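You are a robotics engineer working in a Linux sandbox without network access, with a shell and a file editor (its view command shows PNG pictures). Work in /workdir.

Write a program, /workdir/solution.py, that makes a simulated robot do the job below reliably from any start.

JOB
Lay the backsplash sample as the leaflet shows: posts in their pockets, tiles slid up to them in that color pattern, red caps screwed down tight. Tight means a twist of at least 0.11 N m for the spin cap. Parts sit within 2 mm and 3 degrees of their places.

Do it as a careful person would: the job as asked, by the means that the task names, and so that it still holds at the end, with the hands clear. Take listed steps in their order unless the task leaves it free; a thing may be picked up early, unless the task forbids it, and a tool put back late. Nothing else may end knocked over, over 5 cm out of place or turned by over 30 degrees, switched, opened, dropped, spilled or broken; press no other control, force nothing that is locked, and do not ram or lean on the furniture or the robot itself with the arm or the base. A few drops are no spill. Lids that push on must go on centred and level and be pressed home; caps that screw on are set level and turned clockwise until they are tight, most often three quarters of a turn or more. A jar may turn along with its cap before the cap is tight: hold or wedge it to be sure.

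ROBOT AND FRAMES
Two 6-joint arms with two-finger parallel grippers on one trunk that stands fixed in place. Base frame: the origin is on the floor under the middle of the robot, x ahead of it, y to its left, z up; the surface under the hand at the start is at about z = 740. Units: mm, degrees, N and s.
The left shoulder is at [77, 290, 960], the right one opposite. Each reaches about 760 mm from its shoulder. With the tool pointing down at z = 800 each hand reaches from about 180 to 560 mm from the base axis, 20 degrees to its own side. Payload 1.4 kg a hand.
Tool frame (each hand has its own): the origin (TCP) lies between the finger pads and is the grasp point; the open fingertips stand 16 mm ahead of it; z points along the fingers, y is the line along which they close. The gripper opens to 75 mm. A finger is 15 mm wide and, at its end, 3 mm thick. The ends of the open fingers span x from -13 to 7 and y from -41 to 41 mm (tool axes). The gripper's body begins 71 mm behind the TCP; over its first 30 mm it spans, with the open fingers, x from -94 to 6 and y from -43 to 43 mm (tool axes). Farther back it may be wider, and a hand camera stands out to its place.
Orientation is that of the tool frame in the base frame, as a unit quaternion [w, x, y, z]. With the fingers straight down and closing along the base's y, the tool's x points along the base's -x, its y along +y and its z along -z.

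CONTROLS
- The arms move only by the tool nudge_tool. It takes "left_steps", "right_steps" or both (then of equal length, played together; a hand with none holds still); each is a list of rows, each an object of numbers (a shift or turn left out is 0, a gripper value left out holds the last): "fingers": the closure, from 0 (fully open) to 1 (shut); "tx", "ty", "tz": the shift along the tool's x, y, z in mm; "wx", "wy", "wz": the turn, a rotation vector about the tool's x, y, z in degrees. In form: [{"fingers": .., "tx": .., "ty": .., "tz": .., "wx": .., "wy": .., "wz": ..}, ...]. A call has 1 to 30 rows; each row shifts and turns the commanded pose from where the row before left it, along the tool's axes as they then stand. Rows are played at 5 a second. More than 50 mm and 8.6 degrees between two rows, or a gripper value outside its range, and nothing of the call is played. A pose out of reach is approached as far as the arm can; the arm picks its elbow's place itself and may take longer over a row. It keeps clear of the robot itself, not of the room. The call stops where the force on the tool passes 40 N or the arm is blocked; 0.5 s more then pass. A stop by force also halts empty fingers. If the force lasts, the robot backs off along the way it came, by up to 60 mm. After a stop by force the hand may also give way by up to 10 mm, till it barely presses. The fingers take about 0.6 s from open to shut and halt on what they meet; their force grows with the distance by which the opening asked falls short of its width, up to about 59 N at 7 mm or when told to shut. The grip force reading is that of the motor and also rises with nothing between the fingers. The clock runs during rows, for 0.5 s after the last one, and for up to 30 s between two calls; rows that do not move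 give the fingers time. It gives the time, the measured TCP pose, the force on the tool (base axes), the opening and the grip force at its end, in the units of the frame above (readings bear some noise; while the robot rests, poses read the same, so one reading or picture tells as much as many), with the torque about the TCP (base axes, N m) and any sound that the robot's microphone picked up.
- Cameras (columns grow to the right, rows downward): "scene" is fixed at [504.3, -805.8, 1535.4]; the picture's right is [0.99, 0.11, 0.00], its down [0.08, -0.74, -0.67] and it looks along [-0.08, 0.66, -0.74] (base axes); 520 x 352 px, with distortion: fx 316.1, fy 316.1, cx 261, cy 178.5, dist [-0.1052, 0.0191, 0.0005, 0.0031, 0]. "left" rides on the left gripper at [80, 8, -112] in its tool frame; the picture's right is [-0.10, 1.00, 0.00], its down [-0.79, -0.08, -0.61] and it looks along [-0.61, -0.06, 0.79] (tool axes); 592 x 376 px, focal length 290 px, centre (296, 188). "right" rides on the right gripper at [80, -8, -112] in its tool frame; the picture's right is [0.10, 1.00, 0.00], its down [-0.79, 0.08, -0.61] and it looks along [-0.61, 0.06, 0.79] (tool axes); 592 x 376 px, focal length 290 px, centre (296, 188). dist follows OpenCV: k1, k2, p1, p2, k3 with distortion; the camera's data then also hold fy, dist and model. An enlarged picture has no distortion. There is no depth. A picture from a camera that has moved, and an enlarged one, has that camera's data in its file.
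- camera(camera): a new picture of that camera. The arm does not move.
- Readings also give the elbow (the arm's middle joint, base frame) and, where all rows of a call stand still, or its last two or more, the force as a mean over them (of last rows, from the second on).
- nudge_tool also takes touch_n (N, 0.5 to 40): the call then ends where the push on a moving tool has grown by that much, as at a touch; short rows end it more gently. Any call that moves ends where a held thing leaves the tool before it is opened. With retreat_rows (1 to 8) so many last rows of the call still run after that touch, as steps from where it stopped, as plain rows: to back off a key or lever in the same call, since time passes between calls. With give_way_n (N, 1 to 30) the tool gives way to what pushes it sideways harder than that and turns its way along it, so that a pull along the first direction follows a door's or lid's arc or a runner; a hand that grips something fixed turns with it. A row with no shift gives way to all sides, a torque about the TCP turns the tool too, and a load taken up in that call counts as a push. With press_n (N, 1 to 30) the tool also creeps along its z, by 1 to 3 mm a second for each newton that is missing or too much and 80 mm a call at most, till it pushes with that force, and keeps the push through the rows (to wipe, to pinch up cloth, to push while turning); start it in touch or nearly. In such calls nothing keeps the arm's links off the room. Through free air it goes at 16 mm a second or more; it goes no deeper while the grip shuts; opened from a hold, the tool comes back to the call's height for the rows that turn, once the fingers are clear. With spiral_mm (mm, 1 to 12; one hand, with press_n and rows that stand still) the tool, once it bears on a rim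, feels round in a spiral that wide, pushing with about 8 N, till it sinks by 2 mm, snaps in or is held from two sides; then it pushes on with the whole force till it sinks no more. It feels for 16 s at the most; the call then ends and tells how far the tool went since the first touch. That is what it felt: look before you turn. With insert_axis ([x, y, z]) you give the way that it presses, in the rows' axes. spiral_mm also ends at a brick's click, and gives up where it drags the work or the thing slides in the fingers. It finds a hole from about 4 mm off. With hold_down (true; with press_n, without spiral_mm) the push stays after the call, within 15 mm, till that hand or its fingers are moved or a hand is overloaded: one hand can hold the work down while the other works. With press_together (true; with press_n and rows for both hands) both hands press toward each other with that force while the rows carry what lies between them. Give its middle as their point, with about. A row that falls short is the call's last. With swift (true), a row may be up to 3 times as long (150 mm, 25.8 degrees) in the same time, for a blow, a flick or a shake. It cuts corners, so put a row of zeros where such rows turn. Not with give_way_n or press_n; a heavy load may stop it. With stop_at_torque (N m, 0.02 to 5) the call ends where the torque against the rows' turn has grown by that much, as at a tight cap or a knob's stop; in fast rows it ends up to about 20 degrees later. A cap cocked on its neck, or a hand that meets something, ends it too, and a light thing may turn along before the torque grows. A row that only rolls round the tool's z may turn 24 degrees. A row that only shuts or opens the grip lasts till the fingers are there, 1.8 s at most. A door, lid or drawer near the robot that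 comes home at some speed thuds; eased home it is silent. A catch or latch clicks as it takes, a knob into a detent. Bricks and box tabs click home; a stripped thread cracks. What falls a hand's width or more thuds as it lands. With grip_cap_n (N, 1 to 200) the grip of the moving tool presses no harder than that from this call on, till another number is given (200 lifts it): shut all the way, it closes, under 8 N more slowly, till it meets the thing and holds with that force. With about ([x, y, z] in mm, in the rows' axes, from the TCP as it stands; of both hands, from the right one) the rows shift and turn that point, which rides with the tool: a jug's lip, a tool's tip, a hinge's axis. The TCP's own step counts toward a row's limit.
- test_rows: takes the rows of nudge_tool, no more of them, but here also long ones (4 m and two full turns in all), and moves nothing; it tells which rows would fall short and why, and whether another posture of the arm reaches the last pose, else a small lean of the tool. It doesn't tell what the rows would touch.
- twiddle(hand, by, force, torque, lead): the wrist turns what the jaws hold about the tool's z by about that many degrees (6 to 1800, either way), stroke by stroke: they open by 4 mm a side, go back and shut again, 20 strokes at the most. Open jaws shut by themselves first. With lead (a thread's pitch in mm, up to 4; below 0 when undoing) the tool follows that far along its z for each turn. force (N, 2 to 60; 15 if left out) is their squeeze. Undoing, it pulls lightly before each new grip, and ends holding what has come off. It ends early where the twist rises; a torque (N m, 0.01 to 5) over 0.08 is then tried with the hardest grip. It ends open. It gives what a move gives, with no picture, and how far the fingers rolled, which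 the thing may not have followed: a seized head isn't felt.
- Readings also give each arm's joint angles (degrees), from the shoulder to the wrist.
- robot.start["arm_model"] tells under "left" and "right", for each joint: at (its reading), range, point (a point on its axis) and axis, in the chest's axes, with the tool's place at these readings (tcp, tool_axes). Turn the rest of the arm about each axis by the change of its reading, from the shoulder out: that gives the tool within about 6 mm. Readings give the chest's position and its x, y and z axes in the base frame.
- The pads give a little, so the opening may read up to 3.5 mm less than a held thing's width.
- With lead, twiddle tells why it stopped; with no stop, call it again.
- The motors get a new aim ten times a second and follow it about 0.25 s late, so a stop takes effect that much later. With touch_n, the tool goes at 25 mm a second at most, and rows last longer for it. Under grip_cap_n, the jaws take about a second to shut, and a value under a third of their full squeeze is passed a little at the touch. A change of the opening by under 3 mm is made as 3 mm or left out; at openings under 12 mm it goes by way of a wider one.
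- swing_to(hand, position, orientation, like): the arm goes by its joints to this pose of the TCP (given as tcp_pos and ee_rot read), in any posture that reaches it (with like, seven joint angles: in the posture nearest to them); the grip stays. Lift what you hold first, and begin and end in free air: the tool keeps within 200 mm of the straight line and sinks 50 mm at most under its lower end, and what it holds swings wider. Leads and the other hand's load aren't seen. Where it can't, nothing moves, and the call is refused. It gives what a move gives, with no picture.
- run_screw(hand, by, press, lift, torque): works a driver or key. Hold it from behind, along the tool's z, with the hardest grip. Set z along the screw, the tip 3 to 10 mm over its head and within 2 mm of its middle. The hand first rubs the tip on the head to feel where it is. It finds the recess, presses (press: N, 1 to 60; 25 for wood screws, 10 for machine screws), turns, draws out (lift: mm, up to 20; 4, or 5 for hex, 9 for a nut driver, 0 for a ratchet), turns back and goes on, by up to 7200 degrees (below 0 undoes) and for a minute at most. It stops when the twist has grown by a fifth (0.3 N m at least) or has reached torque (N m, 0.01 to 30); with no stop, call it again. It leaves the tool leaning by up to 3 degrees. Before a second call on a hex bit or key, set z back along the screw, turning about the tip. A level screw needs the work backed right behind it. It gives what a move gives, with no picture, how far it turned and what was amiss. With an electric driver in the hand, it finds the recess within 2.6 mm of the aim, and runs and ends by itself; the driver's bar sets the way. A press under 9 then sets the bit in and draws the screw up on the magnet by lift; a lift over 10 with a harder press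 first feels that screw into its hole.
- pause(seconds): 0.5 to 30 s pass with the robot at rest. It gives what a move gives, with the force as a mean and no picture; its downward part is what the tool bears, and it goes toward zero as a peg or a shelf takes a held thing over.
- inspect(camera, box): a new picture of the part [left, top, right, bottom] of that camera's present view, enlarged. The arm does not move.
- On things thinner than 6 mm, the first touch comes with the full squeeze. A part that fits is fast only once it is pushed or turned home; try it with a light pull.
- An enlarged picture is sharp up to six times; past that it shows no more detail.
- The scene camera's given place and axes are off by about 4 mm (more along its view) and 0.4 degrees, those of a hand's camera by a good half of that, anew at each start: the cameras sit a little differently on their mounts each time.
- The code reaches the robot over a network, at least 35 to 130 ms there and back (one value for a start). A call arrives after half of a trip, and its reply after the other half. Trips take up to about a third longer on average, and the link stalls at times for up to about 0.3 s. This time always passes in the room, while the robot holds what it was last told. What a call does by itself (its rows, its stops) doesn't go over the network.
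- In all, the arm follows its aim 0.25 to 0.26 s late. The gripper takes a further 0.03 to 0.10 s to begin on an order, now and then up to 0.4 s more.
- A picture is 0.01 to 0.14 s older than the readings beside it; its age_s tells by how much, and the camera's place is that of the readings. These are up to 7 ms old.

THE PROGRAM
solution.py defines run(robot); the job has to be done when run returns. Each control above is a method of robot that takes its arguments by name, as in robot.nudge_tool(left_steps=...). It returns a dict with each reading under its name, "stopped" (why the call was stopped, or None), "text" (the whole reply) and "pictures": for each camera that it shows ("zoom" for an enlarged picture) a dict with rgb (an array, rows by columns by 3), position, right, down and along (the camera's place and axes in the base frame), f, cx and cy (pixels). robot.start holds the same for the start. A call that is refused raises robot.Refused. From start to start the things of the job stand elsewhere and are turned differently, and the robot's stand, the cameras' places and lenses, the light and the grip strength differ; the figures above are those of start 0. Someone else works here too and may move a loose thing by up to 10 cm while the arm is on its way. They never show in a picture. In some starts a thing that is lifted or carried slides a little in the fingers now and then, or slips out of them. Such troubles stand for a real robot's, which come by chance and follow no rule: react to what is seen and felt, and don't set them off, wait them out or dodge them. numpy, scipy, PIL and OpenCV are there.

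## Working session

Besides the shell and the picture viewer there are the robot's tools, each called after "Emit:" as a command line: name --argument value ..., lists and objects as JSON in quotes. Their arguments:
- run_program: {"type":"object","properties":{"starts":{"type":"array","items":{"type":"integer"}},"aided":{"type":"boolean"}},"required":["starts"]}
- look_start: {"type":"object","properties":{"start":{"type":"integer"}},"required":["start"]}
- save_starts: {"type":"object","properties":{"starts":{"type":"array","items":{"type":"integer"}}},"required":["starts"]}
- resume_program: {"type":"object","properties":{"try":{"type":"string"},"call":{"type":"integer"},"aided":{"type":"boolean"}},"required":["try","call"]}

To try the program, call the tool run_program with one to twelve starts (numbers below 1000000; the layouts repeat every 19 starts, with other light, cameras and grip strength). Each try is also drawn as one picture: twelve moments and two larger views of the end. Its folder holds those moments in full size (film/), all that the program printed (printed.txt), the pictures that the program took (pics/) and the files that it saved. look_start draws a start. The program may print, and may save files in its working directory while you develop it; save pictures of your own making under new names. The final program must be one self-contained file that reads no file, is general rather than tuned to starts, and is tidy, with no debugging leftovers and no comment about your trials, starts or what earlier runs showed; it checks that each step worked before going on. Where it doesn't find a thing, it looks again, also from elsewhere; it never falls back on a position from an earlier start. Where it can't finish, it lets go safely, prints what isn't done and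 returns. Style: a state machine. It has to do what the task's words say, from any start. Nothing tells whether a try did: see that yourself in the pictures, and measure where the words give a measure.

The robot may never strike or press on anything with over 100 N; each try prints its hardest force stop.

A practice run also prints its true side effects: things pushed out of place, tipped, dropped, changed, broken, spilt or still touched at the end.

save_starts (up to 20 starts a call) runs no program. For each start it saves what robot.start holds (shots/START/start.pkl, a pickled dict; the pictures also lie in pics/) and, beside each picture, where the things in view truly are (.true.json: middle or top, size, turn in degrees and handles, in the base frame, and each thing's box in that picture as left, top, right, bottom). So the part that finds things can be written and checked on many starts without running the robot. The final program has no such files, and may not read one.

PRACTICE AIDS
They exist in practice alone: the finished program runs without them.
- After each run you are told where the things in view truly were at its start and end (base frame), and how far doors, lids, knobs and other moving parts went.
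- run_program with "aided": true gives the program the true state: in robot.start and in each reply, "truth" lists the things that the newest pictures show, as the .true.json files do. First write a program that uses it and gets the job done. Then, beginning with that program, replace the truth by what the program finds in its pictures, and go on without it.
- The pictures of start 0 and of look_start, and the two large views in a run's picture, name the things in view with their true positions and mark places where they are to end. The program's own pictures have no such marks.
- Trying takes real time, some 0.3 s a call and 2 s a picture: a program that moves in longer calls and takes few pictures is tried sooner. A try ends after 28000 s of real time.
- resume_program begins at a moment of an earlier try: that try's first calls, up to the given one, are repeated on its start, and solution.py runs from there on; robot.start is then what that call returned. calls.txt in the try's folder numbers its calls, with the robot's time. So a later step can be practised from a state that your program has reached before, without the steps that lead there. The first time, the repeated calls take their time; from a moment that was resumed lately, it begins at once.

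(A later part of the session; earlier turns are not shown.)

```bash
cd /workdir/parts && cat d_robot.py
```

```text
# ---------------------------------------------------------------- the robot

FULL_GAP = 75.
ROW_SHIFT, ROW_TURN, MAX_ROWS = 48., 8.3, 30
FRICTION = np.array([0.25, 0.7, 0.5, 0.4, 0.45, 0.45])
STIFFNESS = np.array([80., 80., 80., 10., 10., 10.])
MID_POSTURE = np.array([0., 35., 90., 50., 0., 0.])


class Setback(Exception):
    """A step did not go as planned."""


def read_pose(reply, hand):
    w, x, y, z = reply[hand + '_ee_rot']
    return frame(Rotation.from_quat([x, y, z, w]).as_matrix(), reply[hand + '_tcp_pos'])


def camera_pose(picture):
    U, _, V = np.linalg.svd(np.array([picture['right'], picture['down'], picture['along']]).T)
    return frame(U @ V, picture['position'])


def joint_error(q, terms):
    """How far the joints truly stand from their readings: an offset and a slope for each, and the wrist's sag."""
    error = terms[:6] + terms[6:12] * np.radians(q - MID_POSTURE)
    error[3] += terms[12] * np.radians(q[1] + q[2] + q[3] - 180)
    return error


class Calibration:
    """A Kalman filter over both arms' joint errors and the board's place, fed with pictures of the board."""
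    TERMS = {'left': slice(0, 13), 'right': slice(13, 26)}
    VIEW_NOISE = np.diag([0.8, 0.8, 0.8, 0.25, 0.25, 0.2]) ** 2

    def __init__(self):
        mean = np.r_[np.zeros(6), -0.5, -0.5, -0.5, 0., -2., 0., -1.5]
        spread = np.r_[1., 1.5, 1.5, 2., 2., 2.5, np.full(7, 0.8)]
        self.state = np.r_[mean, mean, np.zeros(3)]
        self.covariance = np.diag(np.r_[spread, spread, np.zeros(3)] ** 2)
        self.knows_board = False

    @property
    def board(self):
        return flat(*self.state[26:28], BOARD_TOP, self.state[28])

    def update(self, view, result):
        seen = view.arm.mount @ inv(view.camera) @ result.pose
        moved = apart(result.pose, self.board) > 40 or abs(wrap(yaw_of(result.pose) - self.state[28])) > 12
        if not self.knows_board or moved or not self.correct(view, seen, result, 60):
            self.state[26:] = *result.pose[:2, 3], yaw_of(result.pose)
            self.covariance[26:] = self.covariance[:, 26:] = 0
            self.covariance[26:, 26:] = np.diag([50., 50., 10.]) ** 2
            self.knows_board = self.correct(view, seen, result, np.inf)

    def correct(self, view, seen, result, gate):
        def miss(x):
            tool = forward(view.arm.hand, view.q + joint_error(view.q, x[self.TERMS[view.arm.hand]]))
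            return twist(inv(flat(*x[26:28], BOARD_TOP, x[28])) @ tool @ seen)

        P = self.covariance + np.diag(np.r_[np.zeros(26), 0.3, 0.3, 0.1] ** 2)
        x = self.state
        for _ in range(3):
            r = miss(x)
            H = np.array([(miss(x + 0.01 * e) - r) / 0.01 for e in np.eye(len(x))]).T
            S = H @ P @ H.T + np.linalg.inv(result.information) + self.VIEW_NOISE
            innovation = -r - H @ (self.state - x)
            gain = P @ H.T @ np.linalg.inv(S)
            x = self.state + gain @ innovation
        if innovation @ np.linalg.solve(S, innovation) > gate:
            return False
        self.state, self.covariance = x, P - gain @ S @ gain.T
        return True


def rows_between(A, B):
    """The rows of nudge_tool that lead straight from one commanded pose to another."""
    way, spin = B[:3, 3] - A[:3, 3], rotvec(A[:3, :3].T @ B[:3, :3])
    count = int(max(1, np.ceil(norm(way) / ROW_SHIFT), np.ceil(norm(spin) / ROW_TURN)))
    poses = [frame(A[:3, :3] @ rot(*spin * s), A[:3, 3] + way * s) for s in np.linspace(0, 1, count + 1)]
    return [dict(zip(('tx', 'ty', 'tz', 'wx', 'wy', 'wz'), map(float, twist(inv(P) @ Q))))
            for P, Q in zip(poses, poses[1:])]


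class Arm:
    """One arm. Poses given to it and taken from it are true ones, as far as the calibration knows."""

    def __init__(self, robot, hand, calibration):
        self.robot, self.hand, self.calibration = robot, hand, calibration
        self.read(robot.start)
        self.aim, self.aim_known = read_pose(robot.start, hand), False
        self.mount = inv(self.aim) @ camera_pose(robot.start['pictures'][hand])
        self.lag = {1: FRICTION.copy(), -1: -FRICTION}
        self.first_view = View(robot.start['pictures'][hand], self)
        self.mount_known, self.blind = False, {}

    def read(self, reply):
        self.reply = reply
        q = inverse(self.hand, read_pose(reply, self.hand))
        if q is None:
            j, s = reply[self.hand + '_joint angles'], SIDE[self.hand]
            q = np.array([-s * j[0], j[1], j[3], j[4], s * (j[5] - 90), s * j[6]])
        self.q, self.gap = q, reply[self.hand + '_finger_gap']

    def error(self, q):
        return joint_error(q, self.calibration.state[Calibration.TERMS[self.hand]])

    def true_pose(self, q):
        return forward(self.hand, q + self.error(q))

    @property
    def pose(self):
        return self.true_pose(self.q)

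    def joints_for(self, T, margin=0.):
        """The joint readings at which the tool is truly at T, or None where they pass the joints' ranges."""
        q = inverse(self.hand, T)
        if q is None:
            return None
        q = q - self.error(q - self.error(q))
        return q if np.all(q > JOINT_LOW + margin) and np.all(q < JOINT_HIGH - margin) else None

    def needed(self, T):
        q = self.joints_for(T)
        if q is None:
            raise Setback(f'a pose is out of the {self.hand} arm\'s reach')
        return q

    def raised(self, T, z):
        """T brought up to this height, and drawn toward the shoulder if the reach asks for it."""
        inward = arm_root(self.hand) - T[:3, 3]
        inward[2] = 0
        for pull in range(0, 120, 4):
            higher = shift(*(UP * max(z - T[2, 3], 0) + inward * pull / norm(inward))) @ T
            if self.joints_for(higher) is not None:
                return higher
        raise Setback(f'the {self.hand} arm finds no way up')

    # -- moving

    def play(self, path, gap=None, rest=1, **options):
        """Commands these joint angles in turn, with the fingers at this gap."""
        rows = []
        for q in path:
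            goal = forward(self.hand, q)
            rows += rows_between(self.aim, goal)
            self.aim = goal
        rows += [{'tx': 0.}] * rest
        if gap is not None:
            rows[0] = dict(rows[0], fingers=float(np.clip(1 - gap / FULL_GAP, 0, 1)))
        for first in range(0, len(rows), MAX_ROWS):
            self.read(self.robot.nudge_tool(**{self.hand + '_steps': rows[first:first + MAX_ROWS]}, **options))
            if self.reply['stopped']:
                self.aim, self.aim_known = read_pose(self.reply, self.hand), False
                raise Setback(f'the {self.hand} arm was stopped: {self.reply["stopped"]}')

    def settle(self):
        """Gives the arm an absolute command, as a stopped call leaves open how far its rows were played."""
        if self.aim_known:
            return
        here = forward(self.hand, self.q)
        x, y, z, w = Rotation.from_matrix(here[:3, :3]).as_quat().tolist()
        self.read(self.robot.swing_to(hand=self.hand, position=here[:3, 3].tolist(), orientation=[w, x, y, z],
                                      like=list(self.reply[self.hand + '_joint angles'])))
        self.aim, self.aim_known = here, not self.reply['stopped']

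    def lead(self, way):
        """How far ahead the command has to lie for the joints to go this way against their friction."""
        moves = abs(way) > np.array([0.04, 0.04, 0.04, 0.1, 0.1, 0.1])
        return np.where(moves, np.where(way > 0, self.lag[1], self.lag[-1]), (self.lag[1] + self.lag[-1]) / 2)

    def glide(self, poses, step=15., gap=None, learn=True, **options):
        """Goes through these poses on straight lines, so many mm a row."""
        path, here, q = [], self.pose, self.q
        for goal in poses:
            change = twist(inv(here) @ goal)
            count = int(max(1, np.ceil(norm(change[:3]) / step), np.ceil(norm(change[3:]) / min(step / 3, 7.6))))
            for s in np.arange(1, count + 1) / count:
                before, q = q, self.needed(here @ untwist(s * change))
                path.append(q + self.lead(q - before))
            here = goal
        start = self.q
        self.play(path, gap, **options)
        if learn:
            for sign in (1, -1):
                moved = (sign * (self.q - start) > 0.3) & (sign * (q - before) > 0.1)
                felt = np.clip(sign * (path[-1] - self.q), 0, 2.5 * FRICTION) * sign
                self.lag[sign] += 0.5 * moved * (felt - self.lag[sign])

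    def miss(self, T, point=(0., 0., 10.)):
        """How far the fingertips are from where T puts them, and the turn that is left, in base axes."""
        here = self.pose
        return np.r_[apply(T, point) - apply(here, point), rotvec(T[:3, :3] @ here[:3, :3].T)]

    def reach(self, T, tolerance=1., tries=4, step=15., gap=None):
        for _ in range(tries):
            self.glide([T], step, gap)
            miss, gap = self.miss(T), None
            if norm(miss[:3]) < tolerance and norm(miss[3:]) < 0.5 * tolerance:
                break

    def travel(self, T, height, gap=None, speed=1.):
        """Goes up to this height, across by the joints, and down to T."""
        ends = [self.needed(self.raised(pose, height)) for pose in (self.pose, T)]
        way = twist(inv(self.true_pose(ends[0])) @ self.true_pose(ends[1]))
        rows = max(norm(way[:3]) / 40, abs(ends[1] - ends[0]).max() / 7) / speed
        count = int(np.ceil(rows)) + 1
        ease = lambda s: s - 0.5 * np.sin(2 * np.pi * s) / (2 * np.pi) * min(1, 4 / count)
        poses = [self.raised(self.true_pose(ends[0] + ease(k / count) * (ends[1] - ends[0])), height)
                 for k in range(count + 1)]
        path, q = [], self.q
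        up, down = poses[0][2, 3] - self.pose[2, 3], poses[-1][2, 3] - T[2, 3]
        rise = [self.raised(self.pose, z) for z in np.arange(self.pose[2, 3] + 15, poses[0][2, 3], 25)]
        sink = [self.raised(T, z) for z in np.arange(T[2, 3], poses[-1][2, 3] - 1, 25)[::-1]]
        for pose in rise + poses[:1] * int(up > 1) + poses + sink + [T] * int(down <= 1):
            before, q = q, self.needed(pose)
            path.append(q + self.lead(q - before))
        self.play(path, gap)

    def rise(self, z, gap=None):
        """Goes straight up to this height."""
        here = self.pose
        if z > here[2, 3] + 1:
            self.glide([self.raised(here, level) for level in np.linspace(here[2, 3], z, 4)[1:]], 15, gap)

    def grip(self, force):
        self.play([], 0., 5, grip_cap_n=float(force))

    def release(self, gap):
        """Takes the push off what the fingers hold, and opens them."""
        self.play([self.q])
        self.play([], gap, 2)

    # -- seeing

    def look(self):
        return View(self.robot.camera(camera=self.hand)['pictures'][self.hand], self)

    def zoom(self, points, margin=5.):
        """An enlarged picture that holds these points."""
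        size = np.array(self.first_view.rgb.shape[1::-1], float)
        seen = apply(inv(self.pose @ self.mount), points)
        pixels = np.clip(self.first_view.project(seen), 0, size)
        extent = np.ptp(pixels, axis=0) + 2 * margin * self.first_view.f / max(seen[:, 2].mean(), 30)
        half = size / 2 * np.clip((extent / size).max(), 0.18, 0.95)
        middle = np.clip((pixels.min(0) + pixels.max(0)) / 2, half, size - half)
        box = [int(round(v)) for v in (*(middle - half), *(middle + half))]
        return View(self.robot.inspect(camera=self.hand, box=box)['pictures']['zoom'], self)

    def in_sight(self, T, gap, points):
        """Which of these points the camera would see with the tool at T."""
        view = self.first_view
        if gap not in self.blind:
            self.blind[gap] = view.shade([apply(inv(self.mount), solid) for solid in gripper_solids(gap)], 3.)
        return view.sample(self.blind[gap], view.project(apply(inv(T @ self.mount), points))[None], 255)[0] == 0

    def find_mount(self, view):
        """Finds how the camera sits on the hand, from the outline of the open fingers."""
        result = fit(finger_shape(view.gap), [view], view.tool, (2.5, 2.5, 2.5, 0.25, 0.25, 0.25), (7, 4, 2, 1),
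                     masks=[np.zeros(view.rgb.shape[:2], np.uint8)])
        if result.good(0.75, 150):
            self.mount, self.mount_known = inv(result.pose) @ view.camera, True
```

```bash
cd /workdir/parts && cat e_plan.py
```

```text
# ---------------------------------------------------------------- what goes where, and by which grip

ROW_HOME, ROW_ENTRY = 26.4, 48.4
THREAD_START, THREAD_PITCH = 17., 3.
MARGIN_SPOTS = [(x, side) for x in (-130, -70, 0, 70, 130) for side in (-1, 1)]


@dataclass(frozen=True)
class Slot:
    """A place on the board, whose label lies at -y. Row 1 is the rear row and row -1 the front one."""
    kind: str
    x: float
    row: int = 0

    @property
    def home(self):
        return shift(self.x, self.row * ROW_HOME, {'post': -POCKET_DEPTH, 'cap': TILE_HEIGHT}.get(self.kind, 0.))

    def __str__(self):
        return f"{('', 'rear ', 'front ')[self.row]}{('middle', 'right', 'left')[int(np.sign(self.x))]} {self.kind}"


STAGES = [
    [Slot('post', -PITCH), Slot('post', PITCH)],
    [Slot('green long tile', -PITCH, 1), Slot('white long tile', PITCH, 1)],
    [Slot('white half tile', -1.5 * PITCH, -1), Slot('green long tile', 0., -1), Slot('blue half tile', 1.5 * PITCH, -1)],
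    [Slot('cap', -PITCH), Slot('cap', PITCH)],
]
SLOTS = [slot for stage in STAGES for slot in stage]


@dataclass(frozen=True)
class Handling:
    """The fingers' gaps before, in and after a grip, its force, and the turns that leave the thing looking the same."""
    opening: float
    width: float
    release: float
    force: float
    spins: tuple


def handling(kind):
    return {'post': Handling(32., 9.5, 28., 20., (0, 180)),
            'cap': Handling(44., 26.5, 44., 24., tuple(range(0, 360, 45)))}.get(kind, Handling(62., 49., 59., 40., (0, 180)))


@lru_cache(None)
def surface(kind):
    """Points that cover the tops of a thing's solids."""
    points = []
    for solid in SHAPES[kind].solids:
        low, high = solid.min(0), solid.max(0)
        axes = [np.linspace(low[k], high[k], int((high[k] - low[k]) / 5) + 2) for k in (0, 1)]
        points += [(x, y, high[2]) for x in axes[0] for y in axes[1] if np.hypot(x, y) <= norm(solid[:, :2]).max() + 0.1]
    return np.array(points)


@dataclass(eq=False)
class Thing:
    """Credit tells how well the pictures bear a thing out."""
    kind: str
    pose: np.ndarray
    credit: float = np.inf

    @property
    def solids(self):
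        return [apply(self.pose, solid) for solid in SHAPES[self.kind].solids]

    @property
    def corners(self):
        return np.concatenate(self.solids)

    @property
    def points(self):
        return apply(self.pose, surface(self.kind))

    def overlaps(self, other):
        def within(a, b):
            x, y, z = abs(apply(inv(a.pose), b.pose[:3, 3]))
            return x < SHAPES[a.kind].size[0] / 2 + 8 and y < SHAPES[a.kind].size[1] / 2 + 8 and z < 25
        return within(self, other) or within(other, self)


def points_of(things):
    return np.concatenate([thing.points for thing in things] + [np.zeros((0, 3))])


@lru_cache(None)
def gripper_hulls(gap):
    camera = block(50, 56, -150, -100) + (90, 0, 0)
    pieces = gripper_solids(gap) + [camera]
    return [ConvexHull(piece).equations for piece in pieces], np.concatenate(pieces[-2:])


def crowding(T, gap, obstacles):
    """A cost for the gripper at T coming close to these points, or to the table with its body."""
    hulls, body = gripper_hulls(gap)
    if apply(T, body)[:, 2].min() < BOARD_TOP + 18:
        return np.inf
    near = apply(inv(T), obstacles[norm(obstacles - T[:3, 3]) < 170])
    if not len(near):
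        return 0.
    room = min((near @ planes[:, :3].T + planes[:, 3]).max(1).min() for planes in hulls)
    return max(4 - room, 0.) if room > -1 else np.inf


def strain(arm, T, spare=1.):
    """A cost for the arm's posture at T. With less spare it may come closer to the joints' ends."""
    q = arm.joints_for(T, 2 + 4 * spare)
    if q is None or q[2] < 27 + 11 * spare or apart(T @ arm.mount, frame(p=arm_root(arm.hand))) < 130:
        return np.inf
    return max(55 - q[2], 0) / 12 + max(abs(q[5]) - 85, 0) / 20 + max(abs(q[4]) - 40, 0) / 20


def fingertips(gap):
    """Points along the edges of the fingers' lowest parts, in the tool frame."""
    pieces = gripper_solids(gap)[0:4:2]
    return np.concatenate([piece[:4] + s * (piece[4:] - piece[:4]) for piece in pieces for s in np.linspace(0, 0.6, 17)])


def cap_grip(pitch):
    return tool_pose((0, 0, 26), 0, pitch) @ shift(1.5, 0, 0)


@lru_cache(None)
def grips(kind):
    """The poses of the tool, in a thing's frame, in which it can be held, each with a cost."""
    if kind == 'cap':
        return [(cap_grip(pitch), -pitch / 12) for pitch in (0, -10, -18, -25)]
    if kind == 'post':
        return [(tool_pose((0, 0, 31), yaw, pitch) @ shift(3, 0, 0), -pitch / 12)
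                for yaw in range(0, 180, 15) for pitch in (0, -10, -18, -25)]
    offsets = (10, 28, 45, -12, -30, -45) if 'long' in kind else (0, 15, -15)
    found = []
    for pitch, offset in itertools.product((0, 9, 17, 24, -10, -18), offsets):
        tips = apply(tool_pose((0, 0, 0), 0, pitch), fingertips(TILE_WIDTH))
        lift = 1.5 - tips[:, 2].min()
        middle = tips[tips[:, 2] + lift < TILE_HEIGHT, 0].mean()
        found.append((tool_pose((-offset - middle, 0, lift), 0, pitch), abs(pitch) / 15 + abs(offset - offsets[0]) / 35))
    return found


def ways_in(slot):
    """Paths into a slot, as a thing's poses on the board from hovering to resting, each with a cost.

    Posts and tiles go in tilted and short of their places, and are then pushed up to the pocket's corner or the rib.
    """
    if slot.kind == 'cap':
        return [([shift(slot.x, 0, 36), shift(slot.x, 0, 9)], 0.)]
    ways = []
    if slot.kind == 'post':
        for i, j in itertools.product((-1, 1), repeat=2):
            corner = (i * FOOT[0] / 2, j * FOOT[1] / 2, 0)
            ways.append(([shift(slot.x + i * d, j * d, z) @ about(corner, turn(-j * tilt, i * tilt, 0))
                          for d, z, tilt in ((-2, 4, 5), (-2, -6, 5), (2, -7, 5), (6, -7, 5), (4, -7, 0))], 0.))
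        return ways
    half = SHAPES[slot.kind].size[0] / 2
    slope = 3.5 if 'long' in slot.kind else 5.5
    for lead, lean in itertools.product([-np.sign(slot.x)] if slot.x else (-1, 1), range(-12, 13, 3)):
        corner = (lead * half, -np.sign(lean) * TILE_WIDTH / 2, 0)
        ways.append(([shift(slot.x + lead * d, slot.row * ROW_ENTRY, z) @ about(corner, turn(y=lead * tilt) @ turn(x=lean))
                      for d, z, tilt in ((-2.5, 8, slope), (-2.5, -3, slope), (5, -3, slope), (5, -3, 0))], abs(lean) / 2))
    return ways


def ways_aside(kind, spot):
    """The path to a spot on the board's free margin, where a thing can change hands."""
    x, side = spot
    place = shift(x, side * 90) if kind.endswith('tile') else flat(x, side * 80, 0, 90)
    return [([shift(z=8) @ place, shift(z=-3) @ place], abs(x) / 200)]


def best_take(arm, thing, grip, obstacles, spare=1.):
    """The cost of taking a thing by a grip, and the best of the thing's like poses for it."""
    manner = handling(thing.kind)
    options = []
    for spin in manner.spins:
        pose = thing.pose @ turn(z=spin)
        cost = strain(arm, pose @ grip, spare)
        options.append((cost + crowding(pose @ grip, manner.opening, obstacles) if cost < np.inf else cost, pose))
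    return min(options, key=lambda option: option[0])


def best_put(arm, kind, grip, board, ways, obstacles, spare=1.):
    """The cost of putting a held thing down on one of these ways, and the best of them."""
    manner = handling(kind)
    best = (np.inf, None)
    for (way, cost), spin in itertools.product(sorted(ways, key=lambda w: w[1]), manner.spins):
        hovering, resting = (board @ pose @ turn(z=spin) @ grip for pose in (way[0], way[-1]))
        if cost < best[0]:
            cost += max(strain(arm, hovering, spare), strain(arm, resting, spare))
        if cost < best[0]:
            cost += crowding(shift(z=3) @ resting, manner.release, obstacles)
        if cost < best[0]:
            best = (cost, [pose @ turn(z=spin) for pose in way])
    return best


@dataclass
class Route:
    """The next move of a thing on its way to a slot: along one of these ways, or drawn nearer by so many mm."""
    cost: float
    thing: Thing
    slot: Slot
    arm: Arm = None
    grip: np.ndarray = None
    ways: list = None
    aside: bool = False
    draw: float = 0.


def toward_robot(tile):
    """A frame at the foot of a tile's far side, with x along the way to the robot."""
    spin = -90 if tile.pose[0, 1] > 0 else 90
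    return levelled(tile.pose, tile.pose[2, 3]) @ turn(z=spin) @ shift(-TILE_WIDTH / 2)


def find_route(arms, thing, slot, board, others, vacated):
    """The cheapest way to bring a thing to its slot: directly, by the margin, or after drawing it nearer.

    A tile is only drawn as far as other tiles have lain, which shows that the rails go on.
    """
    kind = thing.kind
    obstacles = points_of(others)
    options = [(arm, grip, cost) for arm in arms for grip, cost in grips(kind)]
    entry = ways_in(slot)
    beside = points_of([other for other in others if kind != 'cap' or other.kind != 'post'])

    def takes(item):
        return np.array([cost + best_take(arm, item, grip, obstacles)[0] for arm, grip, cost in options])

    def puts(ways, points):
        return np.array([best_put(arm, kind, grip, board, ways, points)[0] for arm, grip, _ in options])

    finish = puts(entry, beside)
    legs = [(finish, entry)]
    if (takes(thing) + finish).min() > 4:
        for spot in MARGIN_SPOTS:
            ways = ways_aside(kind, spot)
            resting = Thing(kind, board @ shift(z=3) @ ways[0][0][-1])
            if apart(resting.pose, thing.pose) > 25 and not any(resting.overlaps(other) for other in others):
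                legs.append((puts(ways, obstacles) + 5 + (takes(resting) + finish).min(), ways))

    def cheapest(item):
        start = takes(item)
        totals, ways = min(((start + costs, ways) for costs, ways in legs), key=lambda leg: leg[0].min())
        return Route(totals.min(), thing, slot, *options[totals.argmin()][:2], ways, ways is not entry)

    routes = [cheapest(thing)]
    if kind.endswith('tile') and routes[0].cost > 4 and apart(thing.pose, board) > 220:
        face = toward_robot(thing)
        rails = max([x for x, y, _ in apply(inv(face), np.reshape(vacated, (-1, 3))) if abs(y) < 35 and x < 220] + [25.])
        for length in np.arange(15., min(rails, 110), 15.):
            moved = Thing(kind, shift(*face[:3, 0] * length) @ thing.pose)
            if len(obstacles) and norm(obstacles[:, None, :2] - moved.points[None, ::2, :2]).min() < 10:
                break
            routes.append(Route(cheapest(moved).cost + 3 + length / 40, thing, slot, draw=length))
    return min(routes, key=lambda route: route.cost)


def find_shove(arms, at_work, face, length, obstacles):
    """An arm, a gap and the tool's pose at first touch, to push an upright face along the x axis of its frame."""
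    best = (np.inf, None)
    for yaw, pitch, side in itertools.product((0, 90, 180, 270), (0, 12, 22, -12, -22, -32), range(-40, 41, 8)):
        gap = 0. if yaw % 180 else 30.
        if (gap and side) or np.hypot(pitch, side) > 43:
            continue
        T = tool_pose((0, 0, 0), yaw, pitch, side)
        tips = apply(T, fingertips(gap))
        tips[:, 2] -= (lift := tips[:, 2].min() - 1.)
        low = tips[tips[:, 2] < TILE_HEIGHT]
        overhang = low[:, 0].max() - low[low[:, 2] < 4, 0].max()
        touch = face @ shift(-low[:, 0].max(), -low[:, 1].mean(), -lift) @ T
        way = face[:3, 0]
        for arm in arms:
            cost = (abs(pitch) + abs(side)) / 14 + overhang / 2 + gap / 60 + 2 * (arm is not at_work)
            for T in (shift(*-11 * way) @ touch, shift(*length * way) @ touch):
                cost += strain(arm, T, 0.4) if cost < best[0] else 0
                cost += crowding(T, gap, obstacles) if cost < best[0] else 0
            if cost < best[0]:
                best = (cost, (arm, gap, touch))
    if best[1] is None:
        raise Setback('neither arm can push the tile')
    return best[1]


def find_strokes(arms, at_work, centre):
    """An arm, a grip, and the yaws between which it can turn a cap that stands here."""
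    best = (np.inf, None)
    for arm, (grip, cost) in itertools.product(arms, grips('cap')):
        yaws = np.arange(-200, 201, 10)
        costs = np.array([strain(arm, centre @ turn(z=yaw) @ grip, 0.7) for yaw in yaws])
        for span in (6, 12, 18):
            for first in range(len(yaws) - span):
                total = cost + costs[first:first + span + 1].max() + 36 / span + 1.5 * (arm is not at_work)
                if total < best[0]:
                    best = (total, (arm, grip, yaws[first + span], yaws[first]))
    if best[1] is None:
        raise Setback('neither arm can turn the cap')
    return best[1]


def find_vantage(arms, at_work, thing, height):
    """An arm, a gap and a pose of the tool, this far above a thing, from which the camera sees its outline."""
    outline = thing.points[abs(surface(thing.kind)[:, :2] / np.array(SHAPES[thing.kind].size)).max(1) > 0.45]
    best = (np.inf, None)
    for arm, gap in itertools.product(arms, (0., FULL_GAP)):
        for yaw, pitch, back in itertools.product(range(0, 360, 30), (0, -15), (0, 35, 70, 110, 160)):
            T = levelled(thing.pose, thing.pose[2, 3]) @ turn(z=yaw) @ tool_pose((-back, 0, height), 0, pitch)
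            cost = strain(arm, T, 0.4) + back / 100 - pitch / 40 + 3 * (arm is not at_work)
            if cost < best[0]:
                cost += 8 * (1 - arm.in_sight(T, gap, outline).mean()) + abs(arm.joints_for(T) - arm.q).max() / 100
            if cost < best[0]:
                best = (cost, (arm, gap, T))
    if best[1] is None:
        raise Setback(f'neither hand can look at the {thing.kind}')
    return best[1]
```

```bash
cd /workdir/parts && cat f_job.py z_dev.py
```

```text
# ---------------------------------------------------------------- the job

CRUISE, LOOKOUT = 836., 960.
VIEWPOINTS = [
    ('left', 290, 40, 0, 10), ('left', 260, 220, 0, 12), ('left', 260, 400, 0, 12),
    ('right', 260, -540, 0, 12), ('right', 260, -360, 0, 12), ('right', 290, -170, 0, 10),
    ('right', 430, -150, 0, -3), ('right', 430, -450, 0, -3), ('right', 330, -430, -70, 8), ('right', 350, -250, 70, 8),
    ('left', 350, 200, -70, 8), ('left', 420, 100, 0, -3), ('left', 430, 300, 0, -3), ('left', 330, 300, 70, 8),
]
FIRST_ROUND = 6
PATIENCE = 16
TIGHT = 0.22


class State(Enum):
    SURVEY = auto()
    PLAN = auto()
    APPROACH = auto()
    DRAW_NEARER = auto()
    GRASP = auto()
    PUT = auto()
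    CHECK = auto()
    SLIDE = auto()
    SCREW = auto()
    RECOVER = auto()
    FINISH = auto()


class Job:
    """The state machine: each state is the method of its name, and gives the next one."""

    def __init__(self, robot):
        self.robot, self.calibration = robot, Calibration()
        self.arms = [Arm(robot, hand, self.calibration) for hand in SIDE]
        self.arm, self.parked = self.arms[0], {self.arms[1]}
        self.sightings, self.vacated, self.placed, self.done = [], [], {}, set()
        self.route, self.held, self.grip, self.focus = None, None, None, None
        self.tries = 0

    def run(self):
        state = State.SURVEY
        while state:
            try:
                state = getattr(self, state.name.lower())()
            except (Setback, self.robot.Refused) as trouble:
                print(f'Setback in {state.name}: {trouble}.')
                self.tries += 1
                state = State.RECOVER if self.tries < PATIENCE else State.FINISH

    # -- what is known

    @property
    def board(self):
        return self.calibration.board

    def on_board(self, but=None):
        return [Thing(slot.kind, self.board @ pose) for slot, pose in self.placed.items() if slot != but]

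    def loose(self):
        """The sightings that are believed: the best borne out, as many as are needed, and none inside another."""
        room = Counter(slot.kind for slot in SLOTS if slot not in self.placed)
        kept = []
        for thing in sorted(self.sightings, key=lambda t: -t.credit):
            if room[thing.kind] > 0 and not any(thing.overlaps(other) for other in kept):
                kept.append(thing)
                room[thing.kind] -= 1
        return kept

    def others(self, thing=None):
        return [other for other in self.loose() if other is not thing] + self.on_board()

    def open_slots(self):
        stage = next((stage for stage in STAGES if not self.done.issuperset(stage)), [])
        return [slot for slot in stage if slot not in self.done]

    def missing(self):
        return Counter(slot.kind for slot in self.open_slots() if slot not in self.placed) \
            - Counter(thing.kind for thing in self.loose())

    def forget(self, thing):
        self.sightings = [other for other in self.sightings if not other.overlaps(thing)]

    # -- looking

    def note(self, view, within=np.inf):
        """Notes the loose things that a picture shows, and gives those sightings."""
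        fresh = []
        for kind, result in find_parts(view, {slot.kind for slot in SLOTS if slot not in self.placed}, slack=1.5):
            thing = Thing(kind, result.pose, result.support ** 4 * result.length)
            hidden = any(thing.overlaps(other) and result.pose[2, 3] < other.pose[2, 3] + 5 for other in self.on_board())
            if result.support < 0.8 or hidden or apart(result.pose, view.camera) > within:
                continue
            known = next((t for t in self.sightings if t.kind == kind and apart(t.pose, thing.pose) < 28), None)
            if known is None:
                self.sightings.append(thing)
            else:
                known.pose = thing.pose if within < np.inf or thing.credit > known.credit / 2 else known.pose
                known.credit += thing.credit
            fresh.append(known or thing)
        return fresh

    def track(self, thing, spread, covers=()):
        """Measures a thing in an enlarged picture. Gives its pose, or None where it isn't as expected."""
        view = self.arm.zoom(thing.corners, 7.)
        solids = [solid for other in covers for solid in other.solids]
        for reaches in ((4, 2.5, 1.5, 1), (8, 6, 4, 2.5, 1.5, 1)):
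            result = fit(SHAPES[thing.kind], [view], thing.pose, spread, reaches, solids)
            if result.good(0.65, 0.4 * sum(SHAPES[thing.kind].size)):
                return result.pose
        return None

    def locate_board(self, also=()):
        """The board's pose as the hand at work sees it from where it is."""
        view = self.arm.look()
        masks = [view.hidden([solid for thing in self.others() + list(also) for solid in thing.solids])]
        result = fit(SHAPES['board'], [view], self.board, (6, 6, 6, 2, 2, 2), (8, 4, 2, 1), masks=masks)
        if result.good(0.7, 200):
            self.calibration.update(view, result)
        elif 0 < result.support < 0.4:
            self.calibration.knows_board = False
            raise Setback('the board is not where it was')
        return fit(SHAPES['board'], [view], self.board, (3, 3, 3, 0.7, 0.7, 0.5), (3, 1.5, 1), masks=masks).pose

    def measure(self, slot, expected):
        """Looks at the thing in a slot. Gives its pose on the board, or None where it isn't there."""
        thing = Thing(slot.kind, self.board @ expected)
        self.placed[slot] = expected
        arm, gap, T = find_vantage(self.arms, self.arm, thing, 62.)
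        self.use(arm).travel(T, T[2, 3], gap)
        board = self.locate_board()
        tall = [other for other in self.on_board(but=slot) if other.kind in ('post', 'cap') and slot.row]
        pose = self.track(Thing(slot.kind, board @ expected), (3, 5, 2, 3, 3, 3), tall)
        return None if pose is None else inv(board) @ pose

    # -- moving

    def use(self, arm):
        """Takes this arm for the work, with the other one out of its way."""
        for other in self.arms:
            if other is not arm:
                self.park(other)
        self.arm = arm
        self.parked.discard(arm)
        return arm

    def park(self, arm):
        if arm not in self.parked:
            self.arm, side = arm, SIDE[arm.hand]
            arm.travel(tool_pose((270, 460 * side, LOOKOUT - 20), 20 * side), 880.)
            self.parked.add(arm)

    def shove(self, face, length, obstacles, relocate):
        """Pushes a tile's face with the fingertips. relocate gives the face as it is seen from just above it."""
        arm, gap, touch = find_shove(self.arms, self.arm, face, length, obstacles)
        touch = inv(face) @ touch
        self.use(arm).travel(arm.raised(face @ shift(-10) @ touch, (face @ touch)[2, 3] + 20), CRUISE - 15, gap)
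        face = relocate()
        arm.reach(face @ shift(-10, 0, 12) @ touch, 1.5, 2)
        arm.reach(face @ shift(-10, 0, 0.5) @ touch, 1., 3, 8)
        arm.glide([face @ shift(length) @ touch], 6, learn=False)
        arm.glide([face @ shift(length - 16, 0, 3) @ touch], 8, learn=False)
        arm.rise(arm.pose[2, 3] + 35)

    # -- the states

    def survey(self):
        """Looks over the table until the board and the things that are needed next are known."""
        first = not self.sightings and not self.placed
        viewpoints = list(VIEWPOINTS)
        if self.focus is not None:
            x, y = self.focus[:2, 3]
            viewpoints.sort(key=lambda v: np.hypot(v[1] + 100 - x, v[2] - y))
        views = []
        for number, (hand, x, y, yaw, pitch) in enumerate(viewpoints, 1):
            arm = self.use(next(arm for arm in self.arms if arm.hand == hand))
            if not arm.mount_known:
                arm.find_mount(arm.first_view)
            arm.settle()
            arm.travel(tool_pose((x, y, LOOKOUT), yaw, pitch), 900., 0. if arm.mount_known else FULL_GAP)
            views.append(arm.look())
            if not arm.mount_known:
                arm.find_mount(views[-1])
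            if first or not self.calibration.knows_board:
                result = find_board(views[-1])
                if result:
                    self.calibration.update(views[-1], result)
            if number >= FIRST_ROUND or not first:
                while views:
                    self.note(views.pop())
                if self.calibration.knows_board and not self.missing():
                    return State.PLAN
        print('Not found:', ', '.join(self.missing()) if self.calibration.knows_board else 'the board')
        return State.FINISH

    def plan(self):
        """Chooses the next slot in the leaflet's order, the thing for it, and the way there."""
        slots = self.open_slots()
        self.tries += 1
        if not slots or self.tries > PATIENCE:
            return State.FINISH
        if self.missing() or not self.calibration.knows_board:
            return State.SURVEY
        for slot in slots:
            if slot in self.placed:
                self.route = Route(0., None, slot)
                return State.CHECK
        things = sorted(self.loose(), key=lambda thing: thing.pose[0, 3])
        if slots[0].row:
            pairings = [[(next(thing for thing in things if thing.kind == slot.kind), slot) for slot in slots]]
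        else:
            alike = [thing for thing in things if thing.kind == slots[0].kind]
            pairings = [list(zip(order, slots)) for order in itertools.permutations(alike)]
        plans = [[find_route(self.arms, thing, slot, self.board, self.others(thing), self.vacated)
                  for thing, slot in pairing] for pairing in pairings]
        routes = [route for route in min(plans, key=lambda plan: sum(min(route.cost, 99) for route in plan))
                  if route.cost < np.inf]
        if not routes:
            for route in plans[0]:
                self.forget(route.thing)
            raise Setback(f'there is no way to bring a {slots[0].kind} to its place')
        self.route = min(routes, key=lambda route: (apart(route.thing.pose, self.board) > 220, route.thing.pose[0, 3]))
        return State.APPROACH

    def approach(self):
        """Goes over the chosen thing and sees whether it is still there."""
        route, thing = self.route, self.route.thing
        if route.draw:
            arm, gap, T = find_vantage(self.arms, self.arm, thing, CRUISE - thing.pose[2, 3])
        else:
            arm, gap = route.arm, handling(thing.kind).opening
            T = arm.raised(best_take(arm, thing, route.grip, points_of(self.others(thing)))[1] @ route.grip, CRUISE)
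        self.use(arm).travel(T, CRUISE, gap)
        before, view = thing.pose, arm.look()
        if thing not in self.note(view, 280.):
            result = refine(thing.kind, [view], before, before[2, 3], slack=1.5)
            if not result.good(0.75, 0.5 * sum(SHAPES[thing.kind].size)):
                print(f'No {thing.kind} is where it was seen.')
                self.sightings.remove(thing)
                self.focus = before
                return State.PLAN
            thing.pose = result.pose
        turned = 0. if thing.kind == 'cap' else abs(wrap(yaw_of(thing.pose) - yaw_of(before), 180))
        if apart(thing.pose, before) > 22 or turned > 12:
            return State.PLAN
        if thing.kind == 'cap':
            thing.pose = thing.pose @ turn(z=yaw_of(before) - yaw_of(thing.pose))
        return State.DRAW_NEARER if route.draw else State.GRASP

    def draw_nearer(self):
        """Slides a tile that is out of reach along its rails toward the robot."""
        tile, length = self.route.thing, self.route.draw

        def relocate():
            pose = self.track(tile, (5, 5, 4, 1.5, 1.5, 4))
            if pose is None:
                raise Setback(f'the {tile.kind} is not where it was seen')
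            tile.pose = pose
            return toward_robot(tile)

        self.shove(toward_robot(tile), length + 3, points_of(self.others(tile)), relocate)
        self.forget(tile)
        self.sightings.append(Thing(tile.kind, shift(*toward_robot(tile)[:3, 0] * length) @ tile.pose, tile.credit))
        return State.PLAN

    def grasp(self):
        arm, thing, grip = self.arm, self.route.thing, self.route.grip
        manner = handling(thing.kind)
        cost, thing.pose = best_take(arm, thing, grip, points_of(self.others(thing)), 0.2)
        if cost == np.inf:
            return State.PLAN
        spread = (5, 5, 4, 1.5, 1.5, 4) if thing.kind.endswith('tile') else (5, 5, 4, 3, 3, 6)
        for _ in range(3):
            before = thing.pose
            arm.reach(arm.raised(before @ grip, (before @ grip)[2, 3] + 24), 1.5, 2)
            pose = self.track(thing, spread)
            if pose is None:
                raise Setback(f'the {thing.kind} is not where it was seen')
            thing.pose = pose if thing.kind.endswith('tile') or tilt_of(pose) > 6 else levelled(pose, pose[2, 3])
            if apart(pose, before) < 5:
                break
        arm.reach(thing.pose @ grip, 1., 4, 10)
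        arm.grip(manner.force)
        if abs(arm.gap - manner.width) > 4:
            raise Setback(f'the fingers closed to {arm.gap} mm on the {thing.kind}')
        self.held, self.grip = thing, inv(thing.pose) @ arm.pose
        if thing.kind.endswith('tile'):
            self.vacated.append(thing.pose[:3, 3])
        self.forget(thing)
        return State.PUT

    def in_hand(self):
        """Measures how the held thing sits between the fingers."""
        arm, thing = self.arm, self.held
        thing.pose = arm.pose @ inv(self.grip)
        pose = self.track(thing, (4, 4, 4, 4, 4, 4)) if abs(arm.gap - handling(thing.kind).width) < 5 else None
        if pose is None:
            raise Setback(f'the {thing.kind} is not in the hand as it was taken')
        thing.pose, self.grip = pose, inv(pose) @ arm.pose

    def put(self):
        """Carries the held thing to its slot, or to the board's margin, and lets it go there."""
        arm, thing, route = self.arm, self.held, self.route
        obstacles = points_of([other for other in self.others() if thing.kind != 'cap' or other.kind != 'post'])
        way = best_put(arm, thing.kind, self.grip, self.board, route.ways, obstacles, 0.4)[1]
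        if way is None:
            raise Setback(f'the {thing.kind} cannot be put down in this grip')
        hover = self.board @ way[0] @ self.grip
        arm.travel(arm.raised(hover, hover[2, 3] + 22), CRUISE)
        for attempt in range(5):
            self.in_hand()
            board = self.locate_board([thing])
            miss = twist(inv(board @ way[0]) @ thing.pose)
            if attempt and norm(miss[:2]) < 1.5 and abs(miss[2]) < 2.5 and norm(miss[3:]) < 1.5:
                break
            arm.reach(board @ way[0] @ self.grip, 0.8, 4, 10)
        for pose in way[1:]:
            arm.glide([board @ pose @ self.grip], 4, learn=False)
        if thing.kind == 'cap' and not route.aside:
            self.feel_for_stem(board @ way[-1])
        rest = arm.pose @ inv(self.grip)
        arm.release(handling(thing.kind).release)
        self.held = None
        if route.aside:
            self.sightings.append(Thing(thing.kind, levelled(rest, BOARD_TOP), thing.credit))
        else:
            slot = route.slot
            self.placed[slot] = shift(slot.x, slot.row * ROW_ENTRY, THREAD_START * (slot.kind == 'cap')) if slot.kind != 'post' \
                else slot.home
        arm.rise(arm.pose[2, 3] + 30)
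        return State.PLAN if route.aside else State.CHECK

    def feel_for_stem(self, pressed):
        """Circles with a cap that has landed on the stem's tip, until it slides down."""
        arm = self.arm
        for radius in (3., 5., 7., None):
            if (arm.pose @ inv(self.grip))[2, 3] < pressed[2, 3] + 15:
                return
            if radius:
                arm.glide([pressed @ shift(*point) @ self.grip for point in circle(radius, 8, 10)] + [pressed @ self.grip],
                          6, learn=False)
        raise Setback('the cap does not go over the stem')

    def check(self):
        """Sees whether the thing that was let go sits in its slot; if not, it counts as loose again."""
        slot = self.route.slot
        expected = self.placed[slot]
        pose = self.measure(slot, expected)
        if pose is not None:
            dx, dy, dz = pose[:3, 3] - slot.home[:3, 3]
            yaw, tilt = abs(wrap(yaw_of(pose), 180)), tilt_of(pose)
            self.placed[slot] = pose
            if slot.kind == 'cap' and np.hypot(dx, dy) < 5 and dz < 14:
                return State.SCREW
            if slot.kind == 'post' and max(abs(dx), abs(dy)) < 2.5 and dz < 2.2 and tilt < 4 and yaw < 4:
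                return self.tick(slot)
            if slot.row and abs(dx) < 2 and yaw < 3 and dz < 2:
                return self.tick(slot) if abs(dy) < 1.3 else State.SLIDE
            self.sightings.append(Thing(slot.kind, self.board @ pose, 1e4))
        del self.placed[slot]
        self.focus = self.board @ expected
        print(f'The {slot} does not sit as it should.')
        return State.PLAN

    def tick(self, slot):
        print(f'The {slot} is in place.')
        self.done.add(slot)
        self.tries = 0
        return State.PLAN

    def slide(self):
        """Pushes a tile along its lane up to the posts."""
        slot = self.route.slot
        y = self.placed[slot][1, 3]
        face = flat(slot.x, y + slot.row * TILE_WIDTH / 2, 0, -90 * slot.row)
        self.tries += 1
        if self.tries > PATIENCE:
            return State.FINISH
        obstacles = points_of(self.loose() + self.on_board(but=slot))
        self.shove(self.board @ face, abs(y) - ROW_HOME + 10, obstacles, lambda: self.locate_board() @ face)
        self.placed[slot] = slot.home
        return State.CHECK

    def screw(self):
        """Turns a cap down stroke by stroke until the twist shows that it is tight."""
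        slot = self.route.slot
        manner, height = handling('cap'), self.placed[slot][2, 3]
        arm, grip, first, last = find_strokes(self.arms, self.arm, flat(*apply(self.board, slot.home[:3, 3] + 5 * UP), 0))
        self.use(arm).travel(flat(*apply(self.board, (slot.x, 0, height + 24)), first) @ grip, CRUISE, manner.opening)
        pose = self.track(Thing('cap', self.locate_board() @ self.placed[slot]), (3, 3, 2, 2, 2, 3))
        if pose is None:
            raise Setback('the cap is not on its post')
        x, y, top = pose[:3, 3]
        to_go = (height - TILE_HEIGHT) / THREAD_PITCH * 360
        turned, free = 0., []

        def at(yaw, press=0.):
            return flat(x, y, top - min(turned, to_go) / 360 * THREAD_PITCH - press, yaw) @ grip

        def arc(start, end, press=0.):
            return [at(yaw, press) for yaw in np.linspace(start, end, int(np.ceil(abs(end - start) / 7.5)) + 1)[1:]]

        while turned < to_go + 720:
            arm.reach(at(first), 1.5, 3, 10)
            arm.grip(manner.force)
            if abs(arm.gap - manner.width) > 3:
                raise Setback(f'the fingers closed to {arm.gap} mm on the cap')
            yaw, tight = first, False
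            while yaw > last and not tight:
                step = min(yaw - last, 60 if turned + 60 < to_go - 300 else 15)
                arm.glide(arc(yaw, yaw - step, 4.), 24, learn=False)
                yaw, turned = yaw - step, turned + step
                moment = arm.reply[arm.hand + '_moment'][2]
                tight = moment > TIGHT + (np.median(free) if free else 0.1)
                free.append(moment)
            arm.release(manner.opening)
            if tight:
                break
            arm.glide(arc(last, first), 24)
        arm.rise(arm.pose[2, 3] + 30)
        pose = self.measure(slot, slot.home)
        if tight and pose is not None and pose[2, 3] < TILE_HEIGHT + 2:
            return self.tick(slot)
        raise Setback('the cap is not down tight')

    def recover(self):
        """Frees the hand, finds out what it still holds, and takes the work up again."""
        arm = self.arm
        arm.play([], rest=3)
        if self.held and abs(arm.gap - handling(self.held.kind).width) > 5:
            print(f'The {self.held.kind} has left the hand.')
            self.held, self.focus = None, arm.pose
        if not self.held and arm.gap > 4:
            arm.release(min(arm.gap + 10, FULL_GAP))
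        arm.rise(CRUISE)
        arm.settle()
        return State.PUT if self.held else State.PLAN

    def finish(self):
        """Lets go of what is held, clears the hands and tells what is not done."""
        try:
            for arm in (self.arm, *self.arms):
                self.park(arm)
        except (Setback, self.robot.Refused) as trouble:
            print(f'The hands may not be clear: {trouble}.')
        left = [str(slot) for slot in SLOTS if slot not in self.done]
        print('Not done: ' + ', '.join(left) + '.' if left else 'The sample is laid and both caps are tight.')


def run(robot):
    Job(robot).run()


# ---- development harness
import pickle, os, sys, time, traceback, copy
np.set_printoptions(precision=1, suppress=True, linewidth=200)
LOGF = []
class Spy:
    def __init__(s, robot):
        s.robot = robot; s.start = robot.start; s.Refused = robot.Refused; s.log = []; s.t = robot.start.get('t', 0); s.n = 0
    def __getattr__(s, name):
        if name.startswith('__'): raise AttributeError(name)
        def f(**k):
            s.n += 1
            r = getattr(s.robot, name)(**k); s.t = r.get('t', s.t)
            s.log.append(dict(n=s.n, name=name, args=k, r={a: b for a, b in r.items() if a != 'pictures'}))
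            extra = {a: b for a, b in r.items() if not a.startswith(('left', 'right', 'chest')) and a not in ('t', 'text', 'pictures', 'truth', 'stopped')}
            extra = {a: b for a, b in extra.items() if name == 'nudge_tool' or name == 'swing_to'}
            if extra or r.get('stopped'): say('!!', name, extra, r.get('stopped'))
            return r
        return f
    def __reduce__(s): return (get_spy, ())
def get_spy(): return SPY
FITS = []
_fit = fit
def fit(shape, views, guess, spread, reaches=(6, 3, 1.5, 1), covers=(), masks=None):
    r = _fit(shape, views, guess, spread, reaches, covers, masks)
    kind = [k for k, v in SHAPES.items() if v is shape]
    FITS.append(dict(kind=kind[0] if kind else None, guess=guess, spread=spread, reaches=reaches, covers=list(covers), res=r.__dict__,
                     views=[dict(n=v.n, hand=v.arm.hand, q=v.q, gap=v.gap, tool=v.tool, mount=v.arm.mount.copy(), f=v.f) for v in views]))
    return r
_view_init = View.__init__
def _vi(self, picture, arm):
    _view_init(self, picture, arm); self.n = SPY.n
    cv2.imwrite('v%03d.png' % self.n if self.n else 'v000%s.png' % arm.hand, np.asarray(picture['rgb'])[:, :, ::-1])
    VIEWS[self.n] = dict(f=self.f, centre=self.centre, hand=arm.hand, q=self.q, gap=self.gap, tool=self.tool, mount=arm.mount.copy())
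View.__init__ = _vi
VIEWS = {}; MOVES = []; SNAPS = {}
_glide = Arm.glide
def _gl(self, poses, *a, **k):
    q0 = self.q; _glide(self, poses, *a, **k)
    MOVES.append(dict(n=SPY.n, hand=self.hand, q0=q0, q=self.q, goal=self.joints_for(poses[-1]), cmd=inverse(self.hand, self.aim), miss=self.miss(poses[-1]), learn=k.get('learn', True)))
Arm.glide = _gl
def say(*a): LOGF.append(' '.join(['[%d %.0fs]' % (SPY.n, SPY.t)] + ['%.2f' % x if isinstance(x, float) else str(x) for x in a]))
_print = print
def print(*a):
    say('>>', *a)
    if 'is in place' not in str(a[0]): _print('[%d]' % SPY.n, *a)
def lastfit(): r = FITS[-1]['res']; return 's%.2f l%.0f' % (r['support'], r['length'])
def wrapm(name, after=None, before=None):
    old = getattr(Job, name)
    def f(self, *a, **k):
        if before: before(self, *a)
        r = old(self, *a, **k)
        if after: after(self, r, *a)
        return r
    setattr(Job, name, f)
def dumps(job):
    def enc(o):
        if isinstance(o, Arm): return ('Arm', o.hand)
        if isinstance(o, (Thing, Route, Slot)): return (type(o).__name__, id(o), {k: enc(v) for k, v in o.__dict__.items()})
        if isinstance(o, (list, set)): return (type(o).__name__, [enc(x) for x in o])
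        if isinstance(o, dict): return ('dict', [(enc(k), enc(v)) for k, v in o.items()])
        return ('raw', copy.deepcopy(o))
    return dict(job={k: enc(v) for k, v in job.__dict__.items() if k not in ('robot', 'calibration', 'arms', 'survey')}, cal=copy.deepcopy(job.calibration.__dict__),
                arms=[copy.deepcopy({k: v for k, v in a.__dict__.items() if k not in ('robot', 'calibration', 'first_view', 'blind')}) for a in job.arms],
                pic=[(a.first_view.f, a.first_view.centre) for a in job.arms])
def loads(S, robot):
    job = Job.__new__(Job); job.robot = robot; job.calibration = Calibration(); job.calibration.__dict__.update(S['cal']); job.arms = []; seen = {}
    for d, (f, c) in zip(S['arms'], S['pic']):
        a = Arm.__new__(Arm); a.__dict__.update(d); a.robot, a.calibration, a.blind = robot, job.calibration, {}
        a.first_view = View(dict(rgb=np.zeros((376, 592, 3), np.uint8), f=f, cx=c[0], cy=c[1]), a); job.arms.append(a)
    def dec(e):
        if e[0] == 'Arm': return [a for a in job.arms if a.hand == e[1]][0]
        if e[0] in ('Thing', 'Route', 'Slot'):
            if e[1] not in seen: seen[e[1]] = globals()[e[0]](**{k: dec(v) for k, v in e[2].items()})
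            return seen[e[1]]
        if e[0] in ('list', 'set'): return {'list': list, 'set': set}[e[0]](dec(x) for x in e[1])
        if e[0] == 'dict': return {dec(k): dec(v) for k, v in e[1]}
        return e[1]
    job.__dict__.update({k: dec(v) for k, v in S['job'].items()})
    return job
for st in State:
    def bef(self, st=st):
        SNAPS.setdefault(SPY.n, (st.name, dumps(self)))
        if st is not State.PLAN: say(st.name, self.arm.hand)
    wrapm(st.name.lower(), before=bef)
def descr(job, r):
    ro = job.route
    if r is State.APPROACH:
        g = ro.grip
        say('route', ro.slot, 'from', ro.thing.pose[:3, 3], 'cost', float(ro.cost), 'draw %d' % ro.draw if ro.draw else '%s grip %s pitch %.0f %s' % (ro.arm.hand, g[:3, 3], np.degrees(np.arcsin(g[2, 0])), 'ASIDE' * ro.aside))
wrapm('plan', descr)
wrapm('survey', lambda j, r: say('board', j.board[:2, 3], yaw_of(j.board), [(t.kind[:7], *np.int32(t.pose[:3, 3]).tolist(), int(t.credit)) for t in j.loose()], 'rest', [(t.kind[:7], *np.int32(t.pose[:2, 3]).tolist(), int(t.credit)) for t in j.sightings if t not in j.loose()]))
wrapm('track', lambda j, r, t, *a: say(' track', t.kind[:7], None if r is None else twist(inv(t.pose) @ r), lastfit()))
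wrapm('locate_board', lambda j, r, *a: say(' board', twist(inv(j.board) @ r), lastfit()))
wrapm('measure', lambda j, r, slot, e: say(' MEASURE', slot, None if r is None else twist(inv(slot.home) @ r)))
_fs = find_shove
def find_shove(*a):
    r = _fs(*a); say(' shove', r[0].hand, r[1], 'tilt', 180 - tilt_of(r[2])); return r
_fk = find_strokes
def find_strokes(*a):
    r = _fk(*a); say(' strokes', r[0].hand, 'tilt', 180 - tilt_of(r[1]), r[2], r[3]); return r
def dump():
    pickle.dump(dict(log=SPY.log, fits=FITS, views=VIEWS, moves=MOVES), open('log.pkl', 'wb')); pickle.dump(SNAPS, open('snaps.pkl', 'wb'))
    open('log.txt', 'w').write('\n'.join(LOGF) + '\n')
def run(robot):
    global SPY
    SPY = Spy(robot)
    try:
        if robot.start.get('t', 0) > 0.5:
            name, n = open('/workdir/tmp/resume.txt').read().split(); SPY.n = int(n)
            st, S = pickle.load(open(f'/workdir/runs/{name}/snaps.pkl', 'rb'))[int(n)]
            job = loads(S, SPY); first = [getattr(job, st.lower())]; survey = job.survey
            job.survey = lambda: (first.pop() if first else survey)()
            if st == 'SURVEY': job.survey = survey
            job.run()
        else: Job(SPY).run()
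    except Exception: say(traceback.format_exc()); traceback.print_exc(file=sys.stdout)
    finally: dump()
```

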